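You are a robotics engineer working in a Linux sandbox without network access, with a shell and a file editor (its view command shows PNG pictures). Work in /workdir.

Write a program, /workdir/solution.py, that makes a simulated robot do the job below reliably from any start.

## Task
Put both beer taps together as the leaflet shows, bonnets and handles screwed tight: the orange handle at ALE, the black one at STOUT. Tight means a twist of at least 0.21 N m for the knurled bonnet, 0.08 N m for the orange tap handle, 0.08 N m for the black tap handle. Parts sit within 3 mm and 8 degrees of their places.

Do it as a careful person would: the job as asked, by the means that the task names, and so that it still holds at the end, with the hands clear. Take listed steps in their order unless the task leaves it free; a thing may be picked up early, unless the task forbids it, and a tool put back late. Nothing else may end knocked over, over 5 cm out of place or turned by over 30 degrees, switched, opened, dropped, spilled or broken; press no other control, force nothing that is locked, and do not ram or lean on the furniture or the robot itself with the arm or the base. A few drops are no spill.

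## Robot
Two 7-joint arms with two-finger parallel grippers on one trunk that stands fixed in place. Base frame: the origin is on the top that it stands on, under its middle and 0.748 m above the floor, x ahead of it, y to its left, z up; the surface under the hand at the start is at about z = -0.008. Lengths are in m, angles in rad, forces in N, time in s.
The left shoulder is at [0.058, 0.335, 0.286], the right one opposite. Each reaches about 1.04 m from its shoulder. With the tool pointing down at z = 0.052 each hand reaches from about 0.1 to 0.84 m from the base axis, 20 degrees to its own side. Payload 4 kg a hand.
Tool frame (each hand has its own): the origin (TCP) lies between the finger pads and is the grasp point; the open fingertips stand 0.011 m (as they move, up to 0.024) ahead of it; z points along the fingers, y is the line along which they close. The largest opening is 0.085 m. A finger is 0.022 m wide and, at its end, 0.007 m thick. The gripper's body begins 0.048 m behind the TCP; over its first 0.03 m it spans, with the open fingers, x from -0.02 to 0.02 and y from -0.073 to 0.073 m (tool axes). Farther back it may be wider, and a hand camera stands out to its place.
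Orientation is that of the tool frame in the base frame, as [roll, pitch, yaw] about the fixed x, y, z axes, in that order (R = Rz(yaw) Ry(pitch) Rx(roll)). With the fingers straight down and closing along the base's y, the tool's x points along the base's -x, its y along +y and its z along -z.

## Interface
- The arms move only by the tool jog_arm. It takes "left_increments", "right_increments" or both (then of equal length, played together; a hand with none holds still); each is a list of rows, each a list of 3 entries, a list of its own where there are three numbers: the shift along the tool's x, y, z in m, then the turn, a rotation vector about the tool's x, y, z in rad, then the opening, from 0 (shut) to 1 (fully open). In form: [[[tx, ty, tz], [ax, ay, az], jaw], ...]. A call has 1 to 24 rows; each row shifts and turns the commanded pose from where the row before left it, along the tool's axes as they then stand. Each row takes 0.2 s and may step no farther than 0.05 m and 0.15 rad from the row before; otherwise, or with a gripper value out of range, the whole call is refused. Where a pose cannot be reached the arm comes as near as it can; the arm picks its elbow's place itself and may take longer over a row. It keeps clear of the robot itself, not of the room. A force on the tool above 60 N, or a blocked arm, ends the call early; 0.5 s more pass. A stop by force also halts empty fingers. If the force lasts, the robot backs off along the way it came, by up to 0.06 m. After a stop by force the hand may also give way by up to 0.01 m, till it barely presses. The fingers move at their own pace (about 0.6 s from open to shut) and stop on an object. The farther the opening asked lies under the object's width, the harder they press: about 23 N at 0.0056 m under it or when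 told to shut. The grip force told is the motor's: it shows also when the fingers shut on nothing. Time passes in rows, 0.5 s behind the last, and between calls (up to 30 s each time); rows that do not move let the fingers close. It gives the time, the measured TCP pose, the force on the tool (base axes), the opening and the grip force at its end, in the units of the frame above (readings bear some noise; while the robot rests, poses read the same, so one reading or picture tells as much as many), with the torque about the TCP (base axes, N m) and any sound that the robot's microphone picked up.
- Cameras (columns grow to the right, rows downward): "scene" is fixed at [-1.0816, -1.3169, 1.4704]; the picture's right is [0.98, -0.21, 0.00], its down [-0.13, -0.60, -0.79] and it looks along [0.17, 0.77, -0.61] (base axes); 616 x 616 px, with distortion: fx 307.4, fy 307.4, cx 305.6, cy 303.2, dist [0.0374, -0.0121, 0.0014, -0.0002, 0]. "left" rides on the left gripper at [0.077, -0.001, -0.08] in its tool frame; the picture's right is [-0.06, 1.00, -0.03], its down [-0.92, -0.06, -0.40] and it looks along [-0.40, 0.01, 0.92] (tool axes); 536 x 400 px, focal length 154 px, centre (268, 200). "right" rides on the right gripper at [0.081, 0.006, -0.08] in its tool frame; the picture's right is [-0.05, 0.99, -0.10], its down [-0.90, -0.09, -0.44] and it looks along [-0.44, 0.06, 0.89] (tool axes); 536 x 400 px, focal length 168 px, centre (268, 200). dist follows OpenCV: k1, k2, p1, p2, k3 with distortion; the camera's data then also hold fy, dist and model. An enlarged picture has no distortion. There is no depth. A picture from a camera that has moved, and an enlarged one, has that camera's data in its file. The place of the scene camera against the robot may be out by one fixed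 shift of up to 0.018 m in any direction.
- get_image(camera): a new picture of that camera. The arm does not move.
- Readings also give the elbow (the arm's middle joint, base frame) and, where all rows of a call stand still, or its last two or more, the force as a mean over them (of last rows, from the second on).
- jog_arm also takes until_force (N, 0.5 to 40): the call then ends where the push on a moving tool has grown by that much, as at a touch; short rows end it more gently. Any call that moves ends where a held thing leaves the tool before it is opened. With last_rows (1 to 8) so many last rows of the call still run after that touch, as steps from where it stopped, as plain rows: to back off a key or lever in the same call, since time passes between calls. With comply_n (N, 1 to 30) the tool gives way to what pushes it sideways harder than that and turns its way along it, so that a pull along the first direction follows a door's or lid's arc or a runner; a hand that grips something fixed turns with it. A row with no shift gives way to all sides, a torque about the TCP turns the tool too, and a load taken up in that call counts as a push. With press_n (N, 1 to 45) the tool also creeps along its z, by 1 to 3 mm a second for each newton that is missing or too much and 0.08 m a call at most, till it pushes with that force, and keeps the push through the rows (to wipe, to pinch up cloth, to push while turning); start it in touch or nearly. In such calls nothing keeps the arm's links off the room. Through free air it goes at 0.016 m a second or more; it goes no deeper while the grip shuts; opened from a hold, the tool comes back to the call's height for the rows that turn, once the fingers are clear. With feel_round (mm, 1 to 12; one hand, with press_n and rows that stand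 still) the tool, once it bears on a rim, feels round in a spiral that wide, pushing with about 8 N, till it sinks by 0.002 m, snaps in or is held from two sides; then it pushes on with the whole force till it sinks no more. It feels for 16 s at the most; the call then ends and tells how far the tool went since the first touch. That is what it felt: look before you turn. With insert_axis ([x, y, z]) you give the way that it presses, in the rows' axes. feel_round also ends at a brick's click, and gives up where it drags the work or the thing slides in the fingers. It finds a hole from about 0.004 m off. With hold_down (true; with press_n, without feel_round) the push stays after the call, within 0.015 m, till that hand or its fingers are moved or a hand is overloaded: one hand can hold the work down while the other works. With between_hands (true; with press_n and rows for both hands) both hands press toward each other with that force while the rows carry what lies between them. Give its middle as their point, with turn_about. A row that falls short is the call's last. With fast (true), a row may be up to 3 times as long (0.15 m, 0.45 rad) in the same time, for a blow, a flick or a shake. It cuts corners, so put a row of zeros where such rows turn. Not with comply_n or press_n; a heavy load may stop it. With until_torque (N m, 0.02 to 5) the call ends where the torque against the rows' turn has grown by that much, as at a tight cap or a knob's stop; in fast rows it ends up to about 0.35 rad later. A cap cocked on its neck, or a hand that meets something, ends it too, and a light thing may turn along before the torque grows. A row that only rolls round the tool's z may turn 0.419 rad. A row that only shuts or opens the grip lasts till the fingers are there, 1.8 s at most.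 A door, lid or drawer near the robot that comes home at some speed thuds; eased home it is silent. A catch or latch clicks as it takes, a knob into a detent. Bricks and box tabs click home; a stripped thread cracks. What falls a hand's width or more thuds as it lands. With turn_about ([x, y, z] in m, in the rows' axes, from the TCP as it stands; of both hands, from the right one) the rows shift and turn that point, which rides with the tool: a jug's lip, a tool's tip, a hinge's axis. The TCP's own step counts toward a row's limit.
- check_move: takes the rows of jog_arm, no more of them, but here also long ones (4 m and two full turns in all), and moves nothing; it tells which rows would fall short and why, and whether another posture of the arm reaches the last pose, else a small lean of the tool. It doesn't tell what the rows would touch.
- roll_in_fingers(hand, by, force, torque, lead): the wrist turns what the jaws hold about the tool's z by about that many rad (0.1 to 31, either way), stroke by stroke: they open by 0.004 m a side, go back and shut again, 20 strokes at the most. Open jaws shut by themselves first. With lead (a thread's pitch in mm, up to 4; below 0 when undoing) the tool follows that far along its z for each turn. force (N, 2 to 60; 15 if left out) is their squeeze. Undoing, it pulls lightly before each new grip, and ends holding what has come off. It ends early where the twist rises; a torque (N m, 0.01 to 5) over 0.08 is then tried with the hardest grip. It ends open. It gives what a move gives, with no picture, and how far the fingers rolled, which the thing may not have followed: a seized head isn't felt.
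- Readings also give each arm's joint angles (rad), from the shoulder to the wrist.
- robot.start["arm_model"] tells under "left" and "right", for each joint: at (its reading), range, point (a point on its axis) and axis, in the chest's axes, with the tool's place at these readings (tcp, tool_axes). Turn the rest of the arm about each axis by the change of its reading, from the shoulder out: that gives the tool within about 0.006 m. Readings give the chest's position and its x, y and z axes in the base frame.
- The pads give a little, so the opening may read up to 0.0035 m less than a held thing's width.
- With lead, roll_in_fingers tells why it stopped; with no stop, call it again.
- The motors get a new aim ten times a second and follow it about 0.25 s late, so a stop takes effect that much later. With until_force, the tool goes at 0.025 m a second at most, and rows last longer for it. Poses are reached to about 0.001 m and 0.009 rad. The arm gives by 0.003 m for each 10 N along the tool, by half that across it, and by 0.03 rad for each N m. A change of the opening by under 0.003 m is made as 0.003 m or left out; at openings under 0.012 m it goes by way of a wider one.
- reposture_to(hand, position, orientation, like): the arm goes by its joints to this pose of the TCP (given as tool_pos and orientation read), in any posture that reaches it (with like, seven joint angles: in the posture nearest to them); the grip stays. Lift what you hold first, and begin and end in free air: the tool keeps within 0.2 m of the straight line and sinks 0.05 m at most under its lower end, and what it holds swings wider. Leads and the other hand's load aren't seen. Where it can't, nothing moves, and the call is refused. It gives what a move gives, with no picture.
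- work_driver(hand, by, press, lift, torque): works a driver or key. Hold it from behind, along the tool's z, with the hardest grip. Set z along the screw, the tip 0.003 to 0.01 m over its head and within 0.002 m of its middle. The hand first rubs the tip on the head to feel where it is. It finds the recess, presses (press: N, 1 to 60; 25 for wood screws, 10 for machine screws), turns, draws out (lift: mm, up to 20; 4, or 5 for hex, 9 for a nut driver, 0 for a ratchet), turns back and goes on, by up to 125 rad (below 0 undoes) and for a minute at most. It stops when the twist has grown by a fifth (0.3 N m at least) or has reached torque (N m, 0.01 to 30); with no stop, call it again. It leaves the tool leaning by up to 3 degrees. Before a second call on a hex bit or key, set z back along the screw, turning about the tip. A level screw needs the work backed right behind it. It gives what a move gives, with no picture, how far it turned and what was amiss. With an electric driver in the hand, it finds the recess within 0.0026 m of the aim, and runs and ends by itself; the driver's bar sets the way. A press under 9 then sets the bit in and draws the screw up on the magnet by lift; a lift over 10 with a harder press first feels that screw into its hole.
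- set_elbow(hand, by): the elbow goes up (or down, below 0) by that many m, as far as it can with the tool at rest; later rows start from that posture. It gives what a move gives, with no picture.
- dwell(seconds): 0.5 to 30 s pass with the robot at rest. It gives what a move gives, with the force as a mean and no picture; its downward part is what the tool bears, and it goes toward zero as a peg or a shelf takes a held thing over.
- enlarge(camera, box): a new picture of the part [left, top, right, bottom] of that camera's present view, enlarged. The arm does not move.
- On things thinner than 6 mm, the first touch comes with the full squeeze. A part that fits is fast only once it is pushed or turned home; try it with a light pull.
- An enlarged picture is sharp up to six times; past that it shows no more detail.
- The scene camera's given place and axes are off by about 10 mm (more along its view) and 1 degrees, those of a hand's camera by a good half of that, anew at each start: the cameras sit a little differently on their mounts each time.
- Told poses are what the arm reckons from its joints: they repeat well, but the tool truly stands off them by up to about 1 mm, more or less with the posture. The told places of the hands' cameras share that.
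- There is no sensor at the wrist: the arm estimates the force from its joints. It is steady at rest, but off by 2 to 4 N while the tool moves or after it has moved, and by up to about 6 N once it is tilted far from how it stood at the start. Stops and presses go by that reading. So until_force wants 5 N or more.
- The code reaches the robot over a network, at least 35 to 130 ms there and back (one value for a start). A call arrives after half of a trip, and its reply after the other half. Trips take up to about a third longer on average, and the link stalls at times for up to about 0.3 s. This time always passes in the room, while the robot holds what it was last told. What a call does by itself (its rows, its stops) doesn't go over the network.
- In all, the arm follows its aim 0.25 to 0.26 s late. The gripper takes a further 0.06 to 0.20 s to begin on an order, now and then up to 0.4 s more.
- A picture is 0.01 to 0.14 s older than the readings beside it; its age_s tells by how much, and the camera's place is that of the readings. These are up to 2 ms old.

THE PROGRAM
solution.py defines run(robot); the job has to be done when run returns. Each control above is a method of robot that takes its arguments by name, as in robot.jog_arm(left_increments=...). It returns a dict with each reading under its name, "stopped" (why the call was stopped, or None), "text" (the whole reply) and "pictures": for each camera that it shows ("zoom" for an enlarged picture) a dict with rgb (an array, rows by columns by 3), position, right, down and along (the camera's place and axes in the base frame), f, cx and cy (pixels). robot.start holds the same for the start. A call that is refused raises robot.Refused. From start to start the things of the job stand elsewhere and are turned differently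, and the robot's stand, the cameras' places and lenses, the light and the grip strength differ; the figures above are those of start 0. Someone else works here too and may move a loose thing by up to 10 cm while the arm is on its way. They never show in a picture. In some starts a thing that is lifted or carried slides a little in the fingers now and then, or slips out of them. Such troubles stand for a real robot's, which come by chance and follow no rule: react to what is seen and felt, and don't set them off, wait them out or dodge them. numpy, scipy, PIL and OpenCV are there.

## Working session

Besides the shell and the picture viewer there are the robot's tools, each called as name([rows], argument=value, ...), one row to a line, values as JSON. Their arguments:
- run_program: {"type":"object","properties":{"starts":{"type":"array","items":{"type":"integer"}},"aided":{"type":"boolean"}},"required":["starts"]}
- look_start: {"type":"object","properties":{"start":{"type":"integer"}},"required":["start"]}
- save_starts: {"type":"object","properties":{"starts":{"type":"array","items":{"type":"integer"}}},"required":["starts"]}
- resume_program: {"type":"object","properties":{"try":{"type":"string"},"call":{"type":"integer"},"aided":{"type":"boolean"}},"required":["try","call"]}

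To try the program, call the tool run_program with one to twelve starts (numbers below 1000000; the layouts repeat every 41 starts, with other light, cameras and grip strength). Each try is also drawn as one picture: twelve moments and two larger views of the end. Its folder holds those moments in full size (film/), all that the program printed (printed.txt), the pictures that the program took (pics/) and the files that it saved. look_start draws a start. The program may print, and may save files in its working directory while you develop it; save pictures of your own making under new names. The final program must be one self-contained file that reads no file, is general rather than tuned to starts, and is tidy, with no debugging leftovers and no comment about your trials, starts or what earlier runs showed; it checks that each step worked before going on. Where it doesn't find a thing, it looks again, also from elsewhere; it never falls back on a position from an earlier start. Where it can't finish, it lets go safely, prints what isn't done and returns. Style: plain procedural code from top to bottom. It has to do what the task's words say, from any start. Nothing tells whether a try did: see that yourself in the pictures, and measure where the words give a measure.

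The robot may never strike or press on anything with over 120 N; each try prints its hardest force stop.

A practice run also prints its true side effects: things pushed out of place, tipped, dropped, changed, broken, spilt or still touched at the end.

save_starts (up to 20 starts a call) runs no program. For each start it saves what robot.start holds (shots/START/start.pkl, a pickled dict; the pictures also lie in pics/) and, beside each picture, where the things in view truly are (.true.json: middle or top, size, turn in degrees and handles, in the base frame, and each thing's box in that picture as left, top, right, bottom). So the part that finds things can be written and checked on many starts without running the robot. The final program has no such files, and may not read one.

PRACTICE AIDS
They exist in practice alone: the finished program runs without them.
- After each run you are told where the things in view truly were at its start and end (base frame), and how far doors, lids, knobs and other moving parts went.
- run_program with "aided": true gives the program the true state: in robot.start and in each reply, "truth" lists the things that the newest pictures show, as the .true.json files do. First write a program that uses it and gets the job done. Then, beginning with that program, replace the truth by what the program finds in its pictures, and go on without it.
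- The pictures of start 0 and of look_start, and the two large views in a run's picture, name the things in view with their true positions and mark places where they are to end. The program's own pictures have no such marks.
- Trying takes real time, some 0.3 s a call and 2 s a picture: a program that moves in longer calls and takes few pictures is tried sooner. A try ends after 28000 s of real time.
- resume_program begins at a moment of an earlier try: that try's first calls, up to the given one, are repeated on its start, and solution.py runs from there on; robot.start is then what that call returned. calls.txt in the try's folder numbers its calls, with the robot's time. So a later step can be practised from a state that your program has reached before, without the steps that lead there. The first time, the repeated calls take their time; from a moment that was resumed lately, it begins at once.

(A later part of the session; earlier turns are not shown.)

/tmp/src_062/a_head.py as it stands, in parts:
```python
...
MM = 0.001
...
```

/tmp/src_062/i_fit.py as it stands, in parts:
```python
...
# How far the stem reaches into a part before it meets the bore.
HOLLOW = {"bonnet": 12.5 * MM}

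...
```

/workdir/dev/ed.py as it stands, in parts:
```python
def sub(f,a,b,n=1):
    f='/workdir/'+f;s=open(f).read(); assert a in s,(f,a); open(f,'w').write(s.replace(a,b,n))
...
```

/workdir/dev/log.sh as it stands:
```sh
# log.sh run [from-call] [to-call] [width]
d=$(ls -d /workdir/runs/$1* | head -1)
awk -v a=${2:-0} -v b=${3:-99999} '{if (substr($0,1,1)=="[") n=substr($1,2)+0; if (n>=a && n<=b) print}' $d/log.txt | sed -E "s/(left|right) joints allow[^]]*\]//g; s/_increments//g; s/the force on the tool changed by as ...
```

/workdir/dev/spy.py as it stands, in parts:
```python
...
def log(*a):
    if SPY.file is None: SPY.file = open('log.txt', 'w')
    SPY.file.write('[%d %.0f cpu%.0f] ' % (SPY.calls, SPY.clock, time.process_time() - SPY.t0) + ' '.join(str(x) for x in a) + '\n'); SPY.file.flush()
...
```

```bash
cd /workdir && sh dev/log.sh 062_start432 655 712 210; echo; sh dev/log.sh 062_start432 752 785 210
```

```text
[655 1269] > see_on_tap left ALE orange handle -> <orange handle p [316.4 69. 161.4] z [-0.002 0.004 1. ] score 0.58 seen 2.0> rise 0.5 off [-0.2 -0.3]
[655 1269] CHECKPOINT 655 INSTALL STOUT black handle
[655 1269] > plan_pick -> left <black handle p [410.6 130.6 4.1] z [-0.129 -0.991 0.031] score 0.59 seen 3.4> <grip p [412. 143. 20.] z [-0. -0.03 -1. ] gap 35 cost 0.40> 
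[655 1269] > plan_pick -> left <black handle p [410.6 130.6 4.1] z [-0.129 -0.991 0.031] score 0.59 seen 3.4> <grip p [412. 143. 20.] z [-0. -0.03 -1. ] gap 35 cost 0.40> 
[656 1272] . set_elbow {hand: left, by: 0.1} p [0.4079, 0.0895, 0.2547] F [0.5, 0.9, 1.5] M [-0.08, 0.23, -0.06] gap 0.0462 0.0 el5 j 0.3 0.4 -0.4 | 
[658 1274] . {left: 9} p [0.4428, 0.1601, 0.1116] F [0.4, -0.2, 1.2] M [-0.01, 0.04, 0.1] gap 0.0462 0.1 el5 j 0.2 0.5 -0.3 | 
[661 1278] . {left: 10} p [0.3359, 0.2415, 0.1115] F [0.3, -0.6, -0.3] M [0.12, 0.11, 0.1] gap 0.0462 0.0 el2 j 0.2 0.3 -0.1 | 
[662 1278] > inspect left <black handle p [410.9 130.4 5.7] z [-0.126 -0.991 0.033] score 0.59 seen 3.4> -> True 
[662 1278] > plan_pick -> left <black handle p [410.9 130.4 5.7] z [-0.126 -0.991 0.033] score 0.59 seen 3.4> <grip p [413. 143. 22.] z [-0. -0.03 -1. ] gap 35 cost 0.40> 
[664 1283] . {left: 19} p [0.4122, 0.1432, 0.0768] F [-0.1, 0.1, 0.5] M [0.07, 0.19, 0.2] gap 0.0355 0.1 el4 j 0.7 0.6 0.3 | 
[665 1283] fit grasp black handle moved [ 0.1 -0.6 0. ] turn [-0. 0. -0.2] score 0.56 seen 1.00
[666 1286] . {left: 8, until_force: 8} p [0.4124, 0.1435, 0.0223] F [-0.5, -0.1, 1.2] M [-0.03, -0.08, 0.24] gap 0.0352 0.1 el4 j 0.6 0.7 0.2 | 
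[667 1287] . {left: 2} p [0.4122, 0.1436, 0.0221] F [-0.5, 0.0, 1.2] M [-0.04, -0.1, 0.25] gap 0.0352 0.1 el4 j 0.6 0.7 0.2 | 
[668 1289] . {left: 2} p [0.4122, 0.1435, 0.0222] F [-0.7, -0.2, 1.3] M [-0.05, -0.1, 0.24] gap 0.0211 27.7 el4 j 0.6 0.7 0.2 | 
[668 1289] > grasp -> True 
[669 1291] . {left: 9} p [0.4119, 0.1434, 0.0769] F [0.7, 0.8, -0.8] M [-0.22, 0.13, 0.06] gap 0.0211 28.2 el4 j 0.7 0.6 0.3 | 
[670 1291] > fit_load -> <black handle p [410.1 130.7 60.5] z [-0.129 -0.991 0.024] score 0.55 seen 0.8> moved [ 0.2 -0.3 -0.1] turn 1
[670 1291] > pick -> True 
[672 1296] . {left: 14} p [0.3301, 0.0207, 0.3836] F [-0.1, 0.2, -1.1] M [-0.03, 0.02, 0.09] gap 0.0211 27.8 el1 j 0.5 -0.0 0.2 | 
[673 1296] > fit_load -> <black handle p [330.2 0. 380. ] z [ 0.001 -0.716 0.698] score 0.55 seen 0.8> moved [0.1 0.2 0.3] turn 0
[674 1300] . reposture_to {hand: right, position: [0.33, -0.22, 0.39], like: [0.387, -0.054, 0.0, 1.645, -0.0, 1.55, -0.0], orientation: [3.142, 0.0, 0.387]} p [0.3305, -0.2196, 0.3899] F [-1.0, 1.7, -0.6] M [-
[676 1304] . {right: 12} p [0.3303, -0.0742, 0.4531] F [-1.9, -0.4, 0.8] M [0.01, -0.11, -0.17] gap 0.0422 0.0 el1 j 0.2 -0.1 0.1 | 
[677 1304] fit grasp black handle moved [ 0.7 0. -0. ] turn [-0.5 0.1 0. ] score 0.54 seen 0.73
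[678 1307] . {right: 8, until_force: 8} p [0.3303, -0.0351, 0.4131] F [-1.0, 0.2, 1.1] M [-0.23, 0.0, 0.1] gap 0.0422 0.2 el1 j 0.3 -0.1 0.0 | 
[679 1308] . {right: 2} p [0.3309, -0.0341, 0.4142] F [-1.6, 0.5, -0.4] M [-0.07, -0.08, 0.0] gap 0.0422 0.0 el1 j 0.3 -0.1 0.0 | 
[680 1309] . {right: 2} p [0.3309, -0.0342, 0.4142] F [-1.4, 0.5, -0.4] M [-0.07, -0.06, 0.02] gap 0.0422 0.0 el1 j 0.3 -0.1 0.0 | 
[681 1310] . {right: 2} p [0.3313, -0.0357, 0.4131] F [-1.5, 0.5, 0.5] M [-0.21, -0.02, 0.01] gap 0.0422 0.0 el1 j 0.3 -0.1 0.0 | 
[682 1311] . {right: 2} p [0.3314, -0.0358, 0.4134] F [-1.1, 0.5, 1.8] M [-0.15, 0.0, 0.03] gap 0.0274 28.1 el1 j 0.3 -0.1 0.0 | 
[682 1311] > grasp -> True 
[683 1313] . {left: 2} p [0.3301, 0.0206, 0.3831] F [0.9, -0.4, 0.0] M [0.02, 0.25, -0.1] gap 0.0333 0.1 el1 j 0.5 -0.0 0.2 | 
[684 1315] . {left: 6} p [0.33, 0.0633, 0.4257] F [2.6, -0.5, 0.2] M [0.04, 0.16, -0.28] gap 0.0333 0.0 el2 j 0.5 -0.1 0.3 | 
[686 1320] . {left: 22} p [0.3295, 0.2202, 0.3899] F [1.2, 1.0, 0.9] M [-0.2, 0.32, 0.08] gap 0.0333 0.1 el1 j 0.6 -0.1 0.2 | 
[687 1322] . reposture_to {hand: left, position: [0.31, 0.33, 0.7], like: [-0.0, -0.402, -0.0, 1.075, 0.0, 1.683, 0.0], orientation: [3.142, -0.785, 0.0]} p [0.31, 0.3305, 0.7004] F [-1.0, -0.5, -0.2] M [0.08, 
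[687 1322] > hand_over left STOUT -> True 
[689 1328] . {right: 24} p [0.3171, -0.0466, 0.2966] F [-1.0, -0.7, 0.6] M [0.02, -0.02, -0.01] gap 0.0274 27.9 el1 j 0.5 0.1 -0.2 | 
[690 1330] . {right: 10} p [0.313, -0.0508, 0.2587] F [-3.6, 1.1, -1.1] M [-0.25, -0.44, 0.05] gap 0.0274 27.9 el3 j 0.6 0.2 -0.3 | 
[691 1330] > fit_load -> <black handle p [315.4 -50. 209.8] z [-0.016 0.003 1. ] score 0.46 seen 0.9> moved [-2.1 -0.1 -0.1] turn 1 SLID
[691 1330] fit line_up lever moved [ 0.3 0.3 -0. ] score 0.41 seen 0.42 
[691 1330] fit line_up bonnet moved [-0.1 0.1 0. ] score 0.47 seen 0.67 
[692 1334] . {right: 5} p [0.3108, -0.052, 0.2271] F [-1.1, 0.6, -0.4] M [-0.09, -0.05, 0.0] gap 0.0274 27.9 el3 j 0.6 0.3 -0.3 | 
[693 1335] . {right: 2} p [0.3113, -0.0513, 0.2281] F [-2.2, 1.1, -0.6] M [-0.17, -0.24, -0.01] gap 0.0274 28.0 el3 j 0.6 0.3 -0.3 | 
[694 1336] . {right: 2} p [0.3108, -0.0523, 0.2275] F [-0.8, 2.2, -1.5] M [-0.33, -0.01, 0.01] gap 0.0274 27.9 el3 j 0.6 0.3 -0.3 | 
[694 1336] > line_up right STOUT [0. 0. 0.] -> True (<black handle p [-2.3 -0.1 48.9] z [ 0.009 0.011 -1. ] score 0.54 seen 0.7>, rise 17.7)
[695 1338] . {right: 11, until_force: 6} p [0.3113, -0.0519, 0.2193] F [-2.1, 1.0, -0.2] M [-0.21, -0.38, 0.07] gap 0.0274 28.1 el3 j 0.6 0.3 -0.3 | stopped in row 7 (right hand): TOUCH
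[695 1338] > lower right STOUT -> True 
[696 1340] . {right: 2} p [0.3112, -0.0519, 0.2193] F [-2.2, 1.0, -0.7] M [-0.21, -0.4, 0.06] gap 0.0392 0.1 el3 j 0.6 0.3 -0.3 | heard: thud
[697 1342] . {right: 6} p [0.3113, -0.0524, 0.2794] F [-1.2, 0.2, -2.0] M [0.06, -0.17, -0.1] gap 0.0392 0.0 el3 j 0.6 0.2 -0.3 | 
[697 1342] > put_on right STOUT -> True 
[699 1344] . {right: 7} p [0.2908, 0.0415, 0.2653] F [-1.8, -0.5, -0.5] M [0.09, -0.27, 0.03] gap 0.0392 0.0 el4 j 0.8 0.4 -0.3 | 
[702 1349] . {right: 22} p [0.4031, -0.0789, 0.2654] F [-2.2, 0.8, -1.7] M [-0.23, -0.18, 0.05] gap 0.0392 0.0 el1 j 0.7 0.3 0.1 | 
[705 1353] . {right: 6} p [0.3714, -0.0975, 0.2849] F [-0.8, 0.2, -1.8] M [0.0, 0.09, 0.03] gap 0.0392 0.1 el0 j 0.7 0.2 0.1 | 
[708 1356] . {right: 8} p [0.2495, -0.1374, 0.2861] F [-0.9, 0.2, -2.4] M [-0.09, -0.15, -0.05] gap 0.0392 0.1 el1 j 0.8 -0.1 0.0 | 
[709 1356] > see_on_tap right STOUT black handle -> None None
[711 1360] . {right: 7} p [0.2148, -0.2041, 0.2307] F [-1.5, 0.8, -0.2] M [-0.1, -0.1, 0.02] gap 0.0392 0.0 el1 j 0.8 -0.2 0.1 | 

[752 1416] > fit_load -> <black handle p [330.9 -0. 380.5] z [-0.009 -0.702 0.712] score 0.64 seen 1.0> moved [-0.1 -0.3 -0.2] turn 0
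[753 1418] . reposture_to {hand: right, position: [0.33, -0.22, 0.39], like: [0.387, -0.054, 0.0, 1.645, -0.0, 1.55, -0.0], orientation: [3.142, 0.0, 0.387]} p [0.3292, -0.2199, 0.3899] F [-1.7, -0.5, -0.1] M [
[755 1422] . {right: 12} p [0.3311, -0.0726, 0.4545] F [-1.6, 1.7, 1.9] M [-0.38, -0.04, -0.09] gap 0.0422 0.0 el1 j 0.2 -0.1 0.1 | 
[756 1422] fit grasp black handle moved [ 0.3 0.8 -0. ] turn [ 0.4 0.2 -0. ] score 0.51 seen 0.74
[757 1425] . {right: 8, until_force: 8} p [0.3309, -0.034, 0.4146] F [-0.5, 0.2, -0.3] M [-0.12, 0.07, 0.23] gap 0.0422 0.1 el1 j 0.3 -0.1 0.0 | 
[758 1426] . {right: 2} p [0.3309, -0.034, 0.4149] F [-0.6, 0.0, -0.4] M [-0.09, 0.07, 0.21] gap 0.0422 0.1 el1 j 0.3 -0.1 0.0 | 
[759 1427] . {right: 2} p [0.3302, -0.0352, 0.4138] F [-1.2, 0.6, 0.3] M [-0.18, -0.02, 0.13] gap 0.0422 0.1 el1 j 0.3 -0.1 0.0 | 
[760 1428] . {right: 2} p [0.3314, -0.0344, 0.4146] F [-0.9, -0.2, 0.4] M [-0.11, 0.06, 0.15] gap 0.0422 0.1 el1 j 0.3 -0.1 0.0 | 
[761 1430] . {right: 2} p [0.3314, -0.0346, 0.4146] F [-0.6, -0.4, 0.8] M [-0.17, 0.11, 0.18] gap 0.0278 27.9 el1 j 0.3 -0.1 0.0 | 
[761 1430] > grasp -> True 
[762 1431] . {left: 2} p [0.3306, 0.0208, 0.3838] F [-0.4, -0.2, -1.5] M [-0.22, 0.04, 0.09] gap 0.0333 0.0 el0 j 0.1 -0.0 -0.2 | 
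[763 1433] . {left: 6} p [0.3303, 0.0628, 0.4264] F [0.6, -0.7, -1.3] M [-0.08, 0.04, -0.01] gap 0.0333 0.0 el0 j 0.0 -0.1 -0.1 | 
[765 1436] . {left: 16} p [0.3315, 0.2194, 0.3904] F [0.5, 0.2, -0.9] M [-0.02, 0.0, 0.01] gap 0.0333 0.0 el0 j 0.1 -0.0 -0.3 | 
[766 1439] . reposture_to {hand: left, position: [0.31, 0.33, 0.7], like: [-0.0, -0.402, -0.0, 1.075, 0.0, 1.683, 0.0], orientation: [3.142, -0.785, 0.0]} p [0.3096, 0.3302, 0.7009] F [-0.3, -0.2, -1.3] M [0.09
[766 1439] > hand_over left STOUT -> True 
[768 1444] . {right: 24} p [0.3173, -0.0467, 0.2965] F [-2.1, 1.2, -0.7] M [-0.21, -0.22, 0.03] gap 0.0278 27.6 el2 j 0.5 0.1 -0.2 | 
[769 1447] . {right: 10} p [0.313, -0.0503, 0.2595] F [-2.3, 1.3, -1.0] M [-0.28, -0.25, 0.02] gap 0.0278 27.9 el3 j 0.6 0.2 -0.3 | 
[770 1447] > fit_load -> <black handle p [314.8 -49.2 208. ] z [0.021 0.003 1. ] score 0.57 seen 0.9> moved [-1.2 0.5 3. ] turn 1 SLID
[770 1447] fit line_up lever moved [ 0.9 0.4 -0. ] score 0.42 seen 0.40 
[770 1447] fit line_up bonnet moved [ 0.2 0.4 -0. ] score 0.47 seen 0.66 
[771 1450] . {right: 5} p [0.3097, -0.0517, 0.2297] F [-2.5, 1.0, -0.8] M [-0.19, -0.27, 0.13] gap 0.0278 28.1 el3 j 0.6 0.2 -0.3 | 
[771 1450] > line_up right STOUT [0. 0. 0.] -> True (<black handle p [-1.7 0.5 51.6] z [-0.028 -0.004 -1. ] score 0.51 seen 0.7>, rise 17.3)
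[772 1453] . {right: 11, until_force: 6} p [0.31, -0.0518, 0.2163] F [-2.3, 1.3, -0.5] M [-0.29, -0.25, 0.02] gap 0.0278 28.2 el3 j 0.6 0.3 -0.3 | stopped in row 11 (right hand): TOUCH
[772 1453] > lower right STOUT -> True 
[773 1462] . {right: 24, press_n: 4, until_torque: 0.25} p [0.3133, -0.0531, 0.2149] F [-1.1, 1.2, 5.1] M [-0.27, 0.06, -0.03] gap 0.0278 28.0 el4 j 1.3 0.3 0.6 | 
[774 1464] . {right: 2} p [0.3131, -0.0528, 0.215] F [-0.9, 1.7, -1.5] M [-0.21, 0.04, -0.05] gap 0.0403 0.0 el4 j 1.3 0.3 0.6 | 
[775 1466] . {right: 6} p [0.3128, -0.0543, 0.2727] F [-1.8, 2.0, -2.3] M [-0.31, -0.19, -0.04] gap 0.0403 0.0 el3 j 1.3 0.2 0.6 | 
[775 1466] > put_on right STOUT -> True 
[777 1468] . {right: 7} p [0.3964, -0.0245, 0.2624] F [-2.4, 0.8, -0.1] M [-0.19, -0.27, 0.13] gap 0.0403 0.0 el5 j 1.1 0.4 0.5 | 
[779 1470] . set_elbow {hand: right, by: 0.1} p [0.3964, -0.0246, 0.2626] F [-1.3, 0.0, -1.2] M [-0.04, -0.16, 0.12] gap 0.0403 0.2 el1 j 0.8 0.4 0.2 | 
[781 1472] . {right: 9} p [0.222, -0.0244, 0.2662] F [-1.9, 0.6, -0.7] M [-0.01, -0.2, 0.01] gap 0.0403 0.2 el0 j 1.2 0.1 0.1 | 
[782 1472] > see_on_tap right STOUT black handle -> <black handle p [312.6 -51.1 166.1] z [-0.002 -0.002 1. ] score 0.58 seen 2.0> rise 5.1 off [-0.2 -0.1]
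[784 1479] . {right: 24} p [0.2692, -0.0382, 0.2684] F [-3.5, 1.1, -1.3] M [-0.11, -0.52, 0.04] gap 0.0403 0.1 el2 j 0.8 0.2 -0.2 | 
[785 1485] . {right: 24} p [0.313, -0.0513, 0.2705] F [-2.3, 1.4, 0.3] M [-0.37, -0.35, 0.11] gap 0.0403 0.0 el4 j 0.5 0.2 -0.5 | 
```

```bash
cd /workdir && cat > /tmp/t.py <<'E'
import glob,re,numpy as np,collections
R=collections.defaultdict(list)
for f in sorted(glob.glob('/workdir/runs/0*_start*/log.txt')):
    n=int(f.split('/')[-2][:3])
    if n not in (39,40,41,42,55,56,62): continue
    L=open(f).read().split('\n'); z=None; z0=None
    for i,l in enumerate(L):
        m=re.search(r'\} p (\[.*?\])',l)
        if m: z=eval(m.group(1))[2]
        if '> fit_load' in l: mv=re.search(r'moved \[(.*?)\]',l).group(1).split()
        if '> line_up' in l and '-> True' in l:
            z0=z; k=re.search(r'<(.*?) p',l); kind=k.group(1).split()[-1] if k else None
        if '> lower' in l and z0:
            ok='True' in l; res=''
            if ok:
                nx=next((x for x in L[i:] if '> see_on_tap' in x),'')
                r=re.search(r'rise ([-0-9.]+)',nx); res=float(r.group(1)) if r else None
            R[kind].append((round((z0-z)*1000,1),ok,res,float(mv[2]),f.split('/')[-2]+':'+l[1:].split()[0]))
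for k,v in R.items():
    good=np.array([a[0] for a in v if a[1] and a[2] is not None])
    print(k,len(v),'good travel pct',np.percentile(good,[0,2,10,50,90,100]).round(1),'rejected',sorted(a[0] for a in v if not a[1]))
    print('   lost',[(a[0],a[3],a[4]) for a in v if a[1] and a[2] is None])
    print('   lowest good',sorted((a[0],a[2],a[3],a[4]) for a in v if a[1] and a[2] is not None)[:6])
E
python3 /tmp/t.py
```

```text
lever 142 good travel pct [26.1 26.8 27.2 29.  30.7 32.3] rejected []
   lost []
   lowest good [(26.1, 0.5, 0.2, '041_start33:128'), (26.7, 0.4, -0.0, '062_start425:158'), (26.7, 0.4, 0.2, '056_start413:159'), (26.8, 0.5, -0.4, '040_start24:155'), (26.8, 0.5, 0.5, '055_start338:133'), (26.8, 0.6, -0.1, '062_start434:160')]
washer 140 good travel pct [14.6 15.3 16.2 34.7 37.5 39.6] rejected []
   lost []
   lowest good [(14.6, 0.5, 0.1, '041_start33:201'), (14.7, 0.4, 0.0, '042_start56:213'), (15.3, 0.7, 0.0, '056_start413:193'), (15.3, 0.9, 0.9, '042_start21:196'), (15.5, 0.6, 0.1, '056_start413:226'), (15.8, 0.4, -0.0, '041_start31:286')]
bonnet 141 good travel pct [27.2 28.  28.8 38.  42.  43.9] rejected [-19.9]
   lost []
   lowest good [(27.2, 5.1, 1.3, '041_start27:254'), (27.3, 5.1, 0.1, '055_start357:327'), (27.9, 5.2, 0.2, '042_start56:308'), (28.0, 4.5, 0.8, '041_start36:304'), (28.1, 5.0, -0.1, '040_start27:366'), (28.2, 4.0, 1.2, '056_start410:383')]
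collar 154 good travel pct [15.4 15.9 16.7 26.7 29.8 31.2] rejected [-20.4, -20.3, -20.3, -20.3, -20.2, -20.1, -20.1, -20.1, -20.0, -20.0, -19.9, -19.7, -19.6, -19.6, -19.6]
   lost []
   lowest good [(15.4, 0.1, 0.1, '056_start413:460'), (15.5, -0.6, 0.1, '055_start379:434'), (15.8, 0.0, -0.2, '041_start36:462'), (15.9, -1.0, 0.3, '062_start428:812'), (15.9, -0.8, 0.1, '040_start13:461'), (16.0, -1.0, -0.0, '055_start336:503')]
handle 152 good travel pct [ 7.  10.6 11.4 12.6 14.2 16.7] rejected [-20.7, -20.6, -20.3, -20.3, -19.9, -19.8, -19.8, -19.8, -19.7, -19.7, -19.7, -19.6, -19.6, -19.6, -19.5]
   lost [(8.2, -0.1, '062_start432:695')]
   lowest good [(7.0, 4.5, -1.0, '056_start415:568'), (9.8, 5.8, 0.4, '055_start358:534'), (10.3, 4.7, 0.6, '042_start51:470'), (10.8, 4.8, 0.6, '056_start424:581'), (10.8, 5.1, -0.1, '042_start56:579'), (10.8, 5.7, 0.5, '056_start424:499')]
```

```bash
cd /workdir && python3 - <<'E'
import sys; sys.path.insert(0,'dev')
from ed import *
sub('src/i_fit.py','HOLLOW = {"bonnet": 12.5 * MM}','HOLLOW = {"bonnet": 12.5 * MM, "orange handle": 2 * MM, "black handle": 2 * MM}')
E
awk '/^\[/{c=substr($1,2)+0} c>=405 && c<=812' runs/062_start428/log.txt | grep -E "collar|find_parts|grasp|set_aside" | cut -c1-200
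```

```text
[407 754 cpu75] > grasp  -> True 
[409 757 cpu75] > fit_load  -> <collar p [204.3 -65.5  55.3] z [-0.004  0.001  1.   ] yaw 0.0 size 0.960 score 0.74 seen 0.7> moved [-0.1 -0.1  0. ] turn 0
[412 760 cpu76] > line_up  left ALE [0. 0. 0.] -> False ('<collar p [ 0.1 -0.1 22.2] z [ 0.001  0.004 -1.   ] yaw -74.8 size 0.960 score 0.80 seen 1.0>', 'rise 12.0')
[424 770 cpu79] > see_on_tap  left ALE collar -> None None
[442 780 cpu96] > find_parts  [3] -> None 
      collar p [444.8 207.3   1.7] z [0.069 0.015 0.998] yaw 0.1 size 0.960 score 0.68 seen 2.6
[442 780 cpu97] > plan_pick  -> left <collar p [444.8 207.3   1.7] z [0.069 0.015 0.998] yaw 0.1 size 0.960 score 0.68 seen 2.6> <grip p [453. 207.  23.] z [-0.07 -0.01 -1.  ] gap 31 cost 2.77> 
[442 780 cpu98] > plan_pick  -> left <collar p [444.8 207.3   1.7] z [0.069 0.015 0.998] yaw 0.1 size 0.960 score 0.68 seen 2.6> <grip p [453. 207.  23.] z [-0.07 -0.01 -1.  ] gap 31 cost 2.77> 
[448 805 cpu99] > inspect  left <collar p [445.1 206.8   0.9] z [ 0. -0.  1.] yaw 0.2 size 0.960 score 0.68 seen 2.6> -> True 
[448 805 cpu100] > plan_pick  -> left <collar p [445.1 206.8   0.9] z [ 0. -0.  1.] yaw 0.2 size 0.960 score 0.68 seen 2.6> <grip p [452. 207.  22.] z [-0.  0. -1.] gap 31 cost 2.05> 
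[452 814 cpu100]    fit grasp collar moved [0.1 0.2 0. ] turn [-0.  -0.1  0. ] score 0.80 seen 0.75
[456 820 cpu100] > grasp  -> True 
[458 822 cpu100] > fit_load  -> <collar p [445.7 207.2  56. ] z [-0.002  0.002  1.   ] yaw 0.2 size 0.958 score 0.77 seen 0.7> moved [-0.3 -0.1  0.4] turn 0
[462 827 cpu100] > fit_load  -> <collar p [322.3  71.9 155.4] z [0.012 0.012 1.   ] yaw 52.5 size 0.960 score 0.73 seen 0.7> moved [-0.   0.1 -0.1] turn 1
[463 829 cpu101] > line_up  left ALE [0. 0. 0.] -> True ('<collar p [ 6.7  0.  21.4] z [-0.014 -0.002 -1.   ] yaw -179.9 size 0.960 score 0.80 seen 0.8>', 'rise 27.5')
[473 842 cpu101] > see_on_tap  left ALE collar -> <collar p [322.1  71.6  94.4] z [-0.006  0.003  1.   ] yaw 2.5 size 0.960 score 0.78 seen 1.7> rise -0.9 off [-0.1 -0.5]
[473 842 cpu101] CHECKPOINT 473 INSTALL STOUT collar
[513 872 cpu126] > find_parts  [6] -> None 
      collar p [322.1  71.6  94.4] z [-0.006  0.003  1.   ] yaw 2.5 size 0.960 score 0.78 seen 1.7
      collar p [261.4  65.2   5.8] z [ 0.049 -0.998 -0.037] yaw 2.8 size 0.960 score 0.43 seen 3.8
[542 925 cpu149] > find_parts  [3] -> None 
      collar p [322.1  71.6  94.4] z [-0.006  0.003  1.   ] yaw 2.5 size 0.960 score 0.78 seen 1.7
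[542 925 cpu149] > inspect  left <collar p [261.4  65.2   5.8] z [ 0.049 -0.998 -0.037] yaw 2.8 size 0.960 score 0.43 seen 3.8> -> False 
[585 985 cpu168] > find_parts  [6] -> None 
      collar p [322.1  71.6  94.4] z [-0.006  0.003  1.   ] yaw 2.5 size 0.960 score 0.78 seen 1.7
      collar p [252.7  67.4  14.7] z [-0.018 -0.931  0.364] yaw 0.4 size 0.960 score 0.57 seen 1.0
[585 985 cpu171] > plan_pick  -> left <collar p [252.7  67.4  14.7] z [-0.018 -0.931  0.364] yaw 0.4 size 0.960 score 0.57 seen 1.0> <grip p [250.  54.  31.] z [ 0.14  0.63 -0.77] gap 31 cost 2.90> 
[585 985 cpu173] > plan_pick  -> left <collar p [252.7  67.4  14.7] z [-0.018 -0.931  0.364] yaw 0.4 size 0.960 score 0.57 seen 1.0> <grip p [250.  54.  31.] z [ 0.14  0.63 -0.77] gap 31 cost 2.90> 
[615 1040 cpu189] > find_parts  [3] -> None 
      collar p [322.1  71.6  94.4] z [-0.006  0.003  1.   ] yaw 2.5 size 0.960 score 0.78 seen 1.7
[615 1040 cpu189] > inspect  left <collar p [252.7  67.4  14.7] z [-0.018 -0.931  0.364] yaw 0.4 size 0.960 score 0.57 seen 1.0> -> False 
[657 1084 cpu213] > find_parts  [6] -> None 
      collar p [322.1  71.6  94.4] z [-0.006  0.003  1.   ] yaw 2.5 size 0.960 score 0.78 seen 1.7
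      collar p [442.3 266.9  23.1] z [-0.964  0.176  0.2  ] yaw -100.3 size 0.960 score 0.53 seen 1.8
[657 1084 cpu220] > plan_pick  -> right <collar p [442.3 266.9  23.1] z [-0.964  0.176  0.2  ] yaw -100.3 size 0.960 score 0.53 seen 1.8> <grip p [431. 269.  42.] z [ 0.74 -0.13 -0.66] gap 31 cost 4.1
[657 1084 cpu227] > plan_pick  -> right <collar p [442.3 266.9  23.1] z [-0.964  0.176  0.2  ] yaw -100.3 size 0.960 score 0.53 seen 1.8> <grip p [431. 269.  42.] z [ 0.74 -0.13 -0.66] gap 31 cost 4.1
[681 1132 cpu246] > find_parts  [3] -> None 
      collar p [322.1  71.6  94.4] z [-0.006  0.003  1.   ] yaw 2.5 size 0.960 score 0.78 seen 1.7
[681 1132 cpu246] > inspect  right <collar p [442.3 266.9  23.1] z [-0.964  0.176  0.2  ] yaw -100.3 size 0.960 score 0.53 seen 1.8> -> False 
[723 1181 cpu277] > find_parts  [6] -> None 
      collar p [322.1  71.6  94.4] z [-0.006  0.003  1.   ] yaw 2.5 size 0.960 score 0.78 seen 1.7
[736 1230 cpu278]    fit grasp orange handle moved [ 0.6  0.1 -0. ] turn [-0.   0.4 -0.2] score 0.68 seen 1.00
[739 1236 cpu278] > grasp  -> True 
[764 1259 cpu301] > find_parts  [3] -> None 
      collar p [322.1  71.6  94.4] z [-0.006  0.003  1.   ] yaw 2.5 size 0.960 score 0.78 seen 1.7
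[782 1292 cpu313] > find_parts  [3] -> None 
      collar p [322.1  71.6  94.4] z [-0.006  0.003  1.   ] yaw 2.5 size 0.960 score 0.78 seen 1.7
      collar p [233.7 -64.    4.5] z [-0.992 -0.129  0.015] yaw -82.6 size 0.960 score 0.66 seen 3.0
[782 1292 cpu313] > set_aside  [1] -> True 
[782 1292 cpu318] > plan_pick  -> left <collar p [233.7 -64.    4.5] z [-0.992 -0.129  0.015] yaw -82.6 size 0.960 score 0.66 seen 3.0> <grip p [224. -65.  24.] z [ 0.69  0.09 -0.72] gap 31 cost 4.72>
[782 1292 cpu323] > plan_pick  -> left <collar p [233.7 -64.    4.5] z [-0.992 -0.129  0.015] yaw -82.6 size 0.960 score 0.66 seen 3.0> <grip p [224. -65.  24.] z [ 0.69  0.09 -0.72] gap 31 cost 4.72>
[793 1329 cpu323] > inspect  left <collar p [233.7 -64.2   3.7] z [-0.992 -0.125  0.001] yaw -82.8 size 0.960 score 0.66 seen 3.0> -> True 
[793 1329 cpu328] > plan_pick  -> left <collar p [233.7 -64.2   3.7] z [-0.992 -0.125  0.001] yaw -82.8 size 0.960 score 0.66 seen 3.0> <grip p [224. -65.  23.] z [ 0.7   0.09 -0.71] gap 31 cost 4.75>
[797 1340 cpu328]    fit grasp collar moved [ 0.2 -0.4  0. ] turn [ 0. -0. -0.] score 0.72 seen 1.00
[802 1347 cpu328] > grasp  -> True 
[804 1350 cpu328] > fit_load  -> <collar p [233.7 -64.1  59.3] z [-0.993 -0.118 -0.016] yaw -83.2 size 0.961 score 0.71 seen 0.5> moved [ 0.6  0.1 -0.2] turn 1
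[807 1355 cpu328] > fit_load  -> <collar p [326.1 -38.8 155.4] z [0.01  0.009 1.   ] yaw -47.2 size 0.958 score 0.70 seen 0.5> moved [-0.3 -0.7  0.3] turn 1
[811 1360 cpu328] > line_up  left STOUT [0. 0. 0.] -> True ('<collar p [-7.6 -0.7 21. ] z [-0.711 -0.    -0.703] yaw 90.1 size 0.960 score 0.72 seen 1.0>', 'rise 27.2')
```

```bash
cd /workdir && cat dev/off.py dev/qlost.py dev/near.py; python3 dev/near.py 062_start428 0.2337 -0.064 0.004 0.04 412 795 18
```

```text
import glob,pickle,time,sys,os,json
for f in sorted(glob.glob('/workdir/src/*.py')): exec(compile(open(f).read(),f,'exec'))
np.set_printoptions(precision=4,suppress=True,linewidth=170)
def load(run):
    d=pickle.load(open(f'{run}/data.pkl','rb'))
    files=[f for f in sorted(glob.glob(f'{run}/pics/*.png')) if '/000_' not in f]
    assert len(files)==len(d['pics'])
    lens={};views=[]
    for f,c in zip(files,d['pics']):
        c['rgb']=cv2.imread(f)[...,::-1].copy();h=c['hand']
        if h not in lens:
            t=compose(invert((c['p'],c['R'])),(c['position'],np.column_stack([c[k] for k in('right','down','along')])))
            lens[h]=Record(told=t,pose=t)
        v=make_view(c,lens[h],[]);v.tag=c['tag'];v.hand=h;views.append(v)
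    return d,lens,views
def draw(view,things,half=None,out=260,solids=[],dots=True):
    P=[]
    for t in things:
        e=edges_near(view,t,0.001,solids)
        if e: P.append(np.c_[e.pixels,pull(e,0.25*MM)[1]])
    if not P: return None
    P=np.vstack(P);c=(P[:,:2].min(0)+P[:,:2].max(0))/2
    half=half or np.ptp(P[:,:2],axis=0).max()*0.65+6
    k=out/2/half
    im=cv2.warpAffine(view.rgb[...,::-1],np.array([[k,0,out/2-k*c[0]],[0,k,out/2-k*c[1]]]),(out,out),flags=cv2.INTER_CUBIC)
    im=(255*(im/255.)**0.7).astype(np.uint8)
    if dots:
      for u,v,w in P:
        x,y=int(round(out/2+k*(u-c[0]))),int(round(out/2+k*(v-c[1])))
        if 0<=x<out-1 and 0<=y<out-1: im[y:y+2,x:x+2]=(255,255,0) if w>0.25 else (255,0,255)
    return im
def mosaic(ims,cols,name='v.png'):
    ims=[i for i in ims if i is not None]
    while len(ims)%cols: ims.append(0*ims[0])
    cv2.imwrite('/workdir/'+name,np.vstack([np.hstack(ims[i:i+cols]) for i in range(0,len(ims),cols)]))
def calib_all(d,lens,views):
    L,a=d['label'];out={}
    for h in HANDS:
        V=[v for v in views if v.hand==h and v.tag=='calib']
        t=Record(kind='label',pose=(L,turn(Z*a)),size=MM)
        for it in range(2):
            S=[]
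            for v in V:
                u=fit(t,[v],0.012 if it==0 else 0.003,[.01,.01,.01,0,0,.1,0])
                u=fit(u,[v],0.002,[.01,.01,.01,0.02,0.02,.1,0]);S.append((v,u))
            t=calibrate(lens[h],S)
        out[h]=t
    return out
def plane(v,o,ex,ey,x0,x1,y0,y1,res,grid=5):
    "picture of the plane o+x*ex+y*ey (mm), y up"
    xs=np.arange(x0,x1,res);ys=np.arange(y1,y0,-res)
    P=o+(xs[None,:,None]*ex+ys[:,None,None]*ey)*MM
    im=cv2.remap(v.rgb[...,::-1],project(v,P).astype(np.float32),None,cv2.INTER_CUBIC)
    im=(255*(im/255.)**0.6).astype(np.uint8)
    if grid:
      for x in range(int(np.ceil(x0/grid))*grid,int(x1),grid):
        for y in range(int(np.ceil(y0/grid))*grid,int(y1),grid):
            p=(int(round((x-x0)/res)),int(round((y1-y)/res)))
            cv2.circle(im,p,1,(255,255,0),-1)
            if x-grid<x0 and y%(2*grid)==0: cv2.putText(im,str(y),p,0,.35,(255,255,0))
            if y-grid<y0 and x%(2*grid)==0: cv2.putText(im,str(x),p,0,.35,(255,255,0))
    return im
def rundir(n):
    n=str(n)
    return glob.glob(f'/workdir/runs/{n}' if '_' in n else f'/workdir/runs/{int(n):03d}_*')[0]
class Views:
    def __init__(s,n):
        s.d=rundir(n);s.V=pickle.load(open(s.d+'/views.pkl','rb'))
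        s.files=sorted([f for f in glob.glob(s.d+'/pics/*.png') if '/000_' not in f],key=lambda f:int(os.path.basename(f).split('_')[0]))[-len(s.V):]
        s.calls=[v['call'] for v in s.V]
    def __len__(s): return len(s.V)
    def __getitem__(s,i):
        d=s.V[i];rgb=cv2.imread(s.files[i])[...,::-1].copy();eye=compose(d['tool'],d['lens'].told)
        v=make_view(dict(rgb=rgb,f=d['f'],cx=d['centre'][0]+.5,cy=d['centre'][1]+.5,position=eye[0],right=eye[1][:,0],down=eye[1][:,1],along=eye[1][:,2]),d['lens'],d['blockers'])
        v.call=d['call'];v.truth=d.get('truth');return v
    def at(s,c): return s[s.calls.index(c)]
def state(n,c=None):
    fs=glob.glob(rundir(n)+'/state*.pkl')
    f=max(fs,key=lambda f:int(f.split('state')[-1][:-4])) if c is None else rundir(n)+f'/state{c}.pkl'
    return pickle.load(open(f,'rb'))
def show(t):
    a = t.pose[1]
    return '%s p %s z %s yaw %.1f size %.3f score %.2f seen %.1f' % (t.kind, (t.pose[0] * 1000).round(1), a[:, 2].round(3), np.degrees(np.arctan2(a[1, 0], a[0, 0])), t.size * 1000, getattr(t, 'score', 0), getattr(t, 'seen', 0))
def truth(s):
    T={}
    for f in glob.glob(f'/workdir/shots/{s}/pics/*.true.json'):
        j=json.load(open(f));j=j if isinstance(j,list) else j.get('things',j)
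        for t in j: T[(t['name'],tuple(t['centre']))]=t
    return list(T.values())
RUNS=[os.path.basename(d) for d in sorted(glob.glob('/workdir/runs/02[23]_*'),key=lambda d:int(d.split('start')[-1]))]
def dataset(run):
    V=Views(run);job=state(run)
    T={}
    for v in V.V:
        for t in v['truth'] or []: T[t['name'],tuple(t['centre'])]=t
    return V,job,list(T.values())
def recal(V,job):
    out=[]
    for k,arm in enumerate(job.arms.values()):
        lens=[d['lens'] for d in V.V if np.allclose(d['lens'].told[0],arm.lens.told[0])][0]
        mine=[d['call'] for d in V.V if d['lens'] is lens and job.stations[0][-1]<d['call']<job.stations[1+3*k][0]]
        views=[V.at(c) for c in mine];lens.pose=lens.told;seen=job.labels[0]
        for reach in (0.014, 0.014, 0.004):
            rough = [fit(seen, [view], reach, [0.01, 0.01, 0.01, 0, 0, 0.1, 0]) for view in views]
            S = [(view, fit(guess, [view], 0.002, [0.01, 0.01, 0.01, 0.02, 0.02, 0.1, 0])) for view, guess in zip(views, rough)]
            S = [(view, found) for view, found in S if found.score > 0.72]
            seen = calibrate(lens, S)
        seen.n=len(S);out.append(seen)
    return out
def crop(v,p,r,out=160,text=''):
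    c=project(v,np.array(p));h=r*v.f/length(eye_of(v)[0]-p);k=out/2/h
    if not in_picture(v,c): return None
    im=cv2.warpAffine(v.rgb[...,::-1],np.array([[k,0,out/2-k*c[0]],[0,k,out/2-k*c[1]]]),(out,out),flags=cv2.INTER_CUBIC)
    im=(255*(im/255.)**0.7).astype(np.uint8);im[out//2-1:out//2+1,out//2-1:out//2+1]=(255,0,255)
    cv2.putText(im,text or str(v.call),(3,12),0,.45,(0,255,255));return im
def first_survey(r):
    c=min(int(f.split('state')[-1][:-4]) for f in glob.glob(rundir(r)+'/state*.pkl'));job=state(r,c);V=Views(r)
    st=[];idx=[i for i,d in enumerate(V.V) if d['call']<=c]
    for i in idx:
        if st and V.calls[i]==V.calls[st[-1][-1]]+1: st[-1].append(i)
        else: st.append([i])
    job.empty_places=[]
    return job,[[V[i] for i in s] for s in st if len(s)==4]
def st_before(r,c):
    cs=[int(f.split('state')[-1][:-4]) for f in glob.glob(rundir(r)+'/state*.pkl')]
    return state(r,max([x for x in cs if x<c] or cs))
def tri(V,marks,sc=1.0):
    "marks: (call,u,v) in the flipped mosaic tile at scale sc"
    A=np.zeros((3,3));b=np.zeros(3);R=[]
    for c,u,v in marks:
        w=V.at(c);h,wd=w.rgb.shape[:2];px=np.array([wd-1-u/sc*wd/536,h-1-v/sc*h/400]);e,ax=eye_of(w);d=unit(ax@np.r_[(px-w.centre)/w.f,1]);M=np.eye(3)-np.outer(d,d);A+=M;b+=M@e;R.append((M,e))
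    p=np.linalg.solve(A,b);return (p*1000).round(1),[round(length(M@(p-e))*1000,1) for M,e in R]
# qlost.py RUN kind x y z(mm) calls... : replay find_parts with the wanted part taken off the map
import off,re
from off import *
def stations_at(V,c):
    st=[];i=V.calls.index(c)
    while i>=3 and V.calls[i]-V.calls[i-3]==3 and len(st)<6 and (not st or V.calls[i+1]-V.calls[i]<9):
        st.append([V[k] for k in range(i-3,i+1)]);i-=4
    return st
def replay(r,kind,c,n,T=None):
    V=Views(r);job=st_before(r,c);job.wanted=kind;job.fixed=ROBOT_BODY+job.fixed[8 if r<'041' else 10:];job.empty_places=[]
    for p in loose_parts(job,[kind]): forget(job,p)
    st=stations_at(V,c)[:n];out=[]
    def fp(job,part,views):
        f=fit_part(job,part,views)
        if part.kind==kind: out.append('%s%.2f/%.1f%s'%('*'*int(T is not None and length(part.pose[0]-T)<.03),f.score,f.seen,'' if colours_suit(job,f,views) else 'c'))
        return f
    off.fit_part=fp;t=time.time();find_parts(job,st);off.fit_part=fit_part
    print(r,c,len(st),'%.0fs'%(time.time()-t),' '.join(out),[show(p) for p in loose_parts(job,[kind])])
if __name__=='__main__':
    r,kind=sys.argv[2:4];T=np.array(sys.argv[4:7],float)*MM
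    L=[(int(m[1]),int(m[2])) for l in open(rundir(r)+'/log.txt') for m in [re.match(r'\[(\d+) .*> find_parts +\[(\d+)\]',l)] if m]
    for c,n in [x for x in L if int(sys.argv[7])<=x[0]<=int(sys.argv[8])][int(sys.argv[1])::2]: replay(r,kind,c,n,T)
# near.py RUN x y z(mm) radius(mm) from to [max] : crops of all pictures that show a point -> v.png
import sys,glob,json,cv2,os,numpy as np
def crops(run,p,r,a,b,n=12):
    out=[]
    for f in sorted(glob.glob(f'/workdir/runs/{run}/pics/*.json'),key=lambda f:int(os.path.basename(f).split('_')[0])):
        k=int(os.path.basename(f).split('_')[0])
        if not a<=k<=b or 'true' in f or 'zoom' not in f: continue
        c=json.load(open(f));l=(np.array(p)/1000-c['position'])@np.array([c['right'],c['down'],c['along']]).T
        u,v=l[:2]/l[2]*c['f']+[c['cx'],c['cy']];im=cv2.imread(f[:-4]+'png')
        if l[2]<0 or not(0<u<im.shape[1] and 0<v<im.shape[0]): continue
        s=120/(r/1000*c['f']/l[2]);im=cv2.warpAffine(im,np.array([[s,0,120-s*u],[0,s,120-s*v]]),(240,240),flags=cv2.INTER_CUBIC)
        im=(255*(im/255.)**.75).astype(np.uint8);cv2.putText(im,run.split('start')[1]+':%d'%k,(3,14),0,.5,(0,255,255));out.append(im)
    return [out[int(i)] for i in np.unique(np.linspace(0,len(out)-1,n).round())] if out else []
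def save(ims,cols=5):
    while len(ims)%cols: ims.append(0*ims[0])
    cv2.imwrite('/workdir/v.png',np.vstack([np.hstack(ims[i:i+cols]) for i in range(0,len(ims),cols)]))
if __name__=='__main__':
    a=sys.argv;save(crops(a[1],[float(x) for x in a[2:5]],*[int(x) for x in a[5:]]))Traceback (most recent call last):
  File "/workdir/dev/near.py", line 18, in <module>
    a=sys.argv;save(crops(a[1],[float(x) for x in a[2:5]],*[int(x) for x in a[5:]]))
                                                            ~~~^^^
ValueError: invalid literal for int() with base 10: '0.04'
```

View /workdir/v.png

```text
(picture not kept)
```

```bash
cd /workdir && python3 dev/near.py 062_start428 233.7 -64 4 35 412 795 15 && cat dev/par.sh && cd dev && (OMP_NUM_THREADS=1 python3 qlost.py 0 062_start428 collar 233.7 -64 4 430 790 & OMP_NUM_THREADS=1 python3 qlost.py 1 062_start428 collar 233.7 -64 4 430 790; wait)
```

```text
# par.sh script args: run halves 0 and 1 in parallel
cd /workdir/dev; export OMP_NUM_THREADS=1 OPENBLAS_NUM_THREADS=1; s=$1; shift
python3 $s 0 "$@" > /tmp/o0 2>&1 & python3 $s 1 "$@" > /tmp/o1 2>&1; wait; cat /tmp/o0 /tmp/o1
062_start428 442 3 20s 0.66/1.2 *0.26/3.3 0.26/1.8 0.00/1.3 0.16/2.0 0.16/2.0 0.00/0.5 0.38/4.1 0.25/3.9 *0.31/3.5 0.31/1.5 0.47/1.0 0.47/1.0 0.48/0.9 ['collar p [444.9 207.3   0.5] z [0.003 0.04  0.999] yaw -0.1 size 0.960 score 0.66 seen 1.2']
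062_start428 542 3 21s *0.23/3.0 0.00/1.8 0.00/1.0 0.23/5.1 0.00/2.7 0.00/0.7 0.00/2.3 0.13/2.5 0.34/8.8 *0.35/3.1 0.00/0.4 0.21/2.4 0.31/3.2 0.18/2.8 []
062_start428 615 3 13s *0.24/3.0 0.00/1.8 0.00/0.9 0.00/0.4 0.00/3.0 0.00/1.1 0.00/1.3 0.43/7.6 0.15/1.8c *0.28/3.0 0.26/0.9 0.21/1.2 0.21/0.9 0.18/2.4 ['collar p [257.4  68.3   4.7] z [ 0.012 -0.971  0.24 ] yaw 0.8 size 0.960 score 0.43 seen 7.6']
062_start428 681 3 19s 0.00/2.3 0.00/3.7 0.00/3.0 0.00/2.2 0.00/2.7 0.00/3.0 0.00/0.3 0.43/7.8 0.00/0.0 0.00/0.0 0.00/0.3 0.17/3.8 0.22/4.2 0.21/3.6 ['collar p [439.1 265.3  13.9] z [-0.934  0.148 -0.327] yaw -98.7 size 0.960 score 0.43 seen 7.8']
062_start428 764 3 18s *0.27/2.0 0.22/1.8 0.00/1.0 0.00/2.4 0.36/2.3 0.00/2.4 0.00/1.5 0.44/3.2 0.34/3.9 *0.32/2.1 0.41/6.8 0.25/1.0 0.26/1.0 0.00/0.5 ['collar p [253.4  69.8  11.7] z [ 0.009 -0.992  0.123] yaw 0.5 size 0.960 score 0.44 seen 3.2']
062_start428 513 6 24s *0.30/3.0 0.00/2.4 0.32/1.5 0.33/1.5 0.32/1.5 0.33/1.5 0.00/0.3 0.43/3.8 0.33/3.3 0.35/1.4 0.34/1.4 0.34/1.4 0.34/1.4 0.15/0.9c ['collar p [261.4  65.2   5.8] z [ 0.049 -0.998 -0.037] yaw 2.8 size 0.960 score 0.43 seen 3.8']
062_start428 585 6 18s *0.30/2.9 0.00/1.7 0.00/2.0 0.33/1.0 0.00/0.8 0.34/1.0 0.32/1.0c 0.57/1.0 0.57/1.0 0.57/1.0 ['collar p [252.6  67.6  14.7] z [-0.006 -0.935  0.354] yaw 1.0 size 0.960 score 0.57 seen 1.0']
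062_start428 657 6 23s 0.00/1.1 *0.45/1.0 *0.45/1.0 *0.44/1.0 *0.44/1.0 *0.44/1.0 *0.44/1.0 0.35/1.0 0.34/1.0 0.35/1.0c 0.43/1.0 0.39/1.0 0.38/1.0c 0.53/1.8 ['collar p [442.6 266.8  24.1] z [-0.964  0.178  0.196] yaw -100.3 size 0.960 score 0.53 seen 1.8']
062_start428 723 6 27s *0.27/6.0 0.00/2.3 0.00/2.2 0.00/2.2 0.00/3.4c 0.00/3.1 0.00/3.4 0.40/2.7 0.42/3.8 0.24/4.0 *0.22/6.0c 0.30/4.5 0.30/4.6 0.29/4.6c ['collar p [260.6  66.3   2.8] z [-0.006  0.918 -0.396] yaw -179.3 size 0.960 score 0.42 seen 3.8']
062_start428 782 3 29s *0.34/3.0 0.32/2.5c 0.24/1.6 0.16/1.5 0.21/1.6 0.22/1.6 0.19/1.6 0.29/2.5 0.31/1.6 *0.66/3.0 ['collar p [233.7 -64.    4.5] z [-0.992 -0.129  0.015] yaw -82.6 size 0.960 score 0.66 seen 3.0']
```

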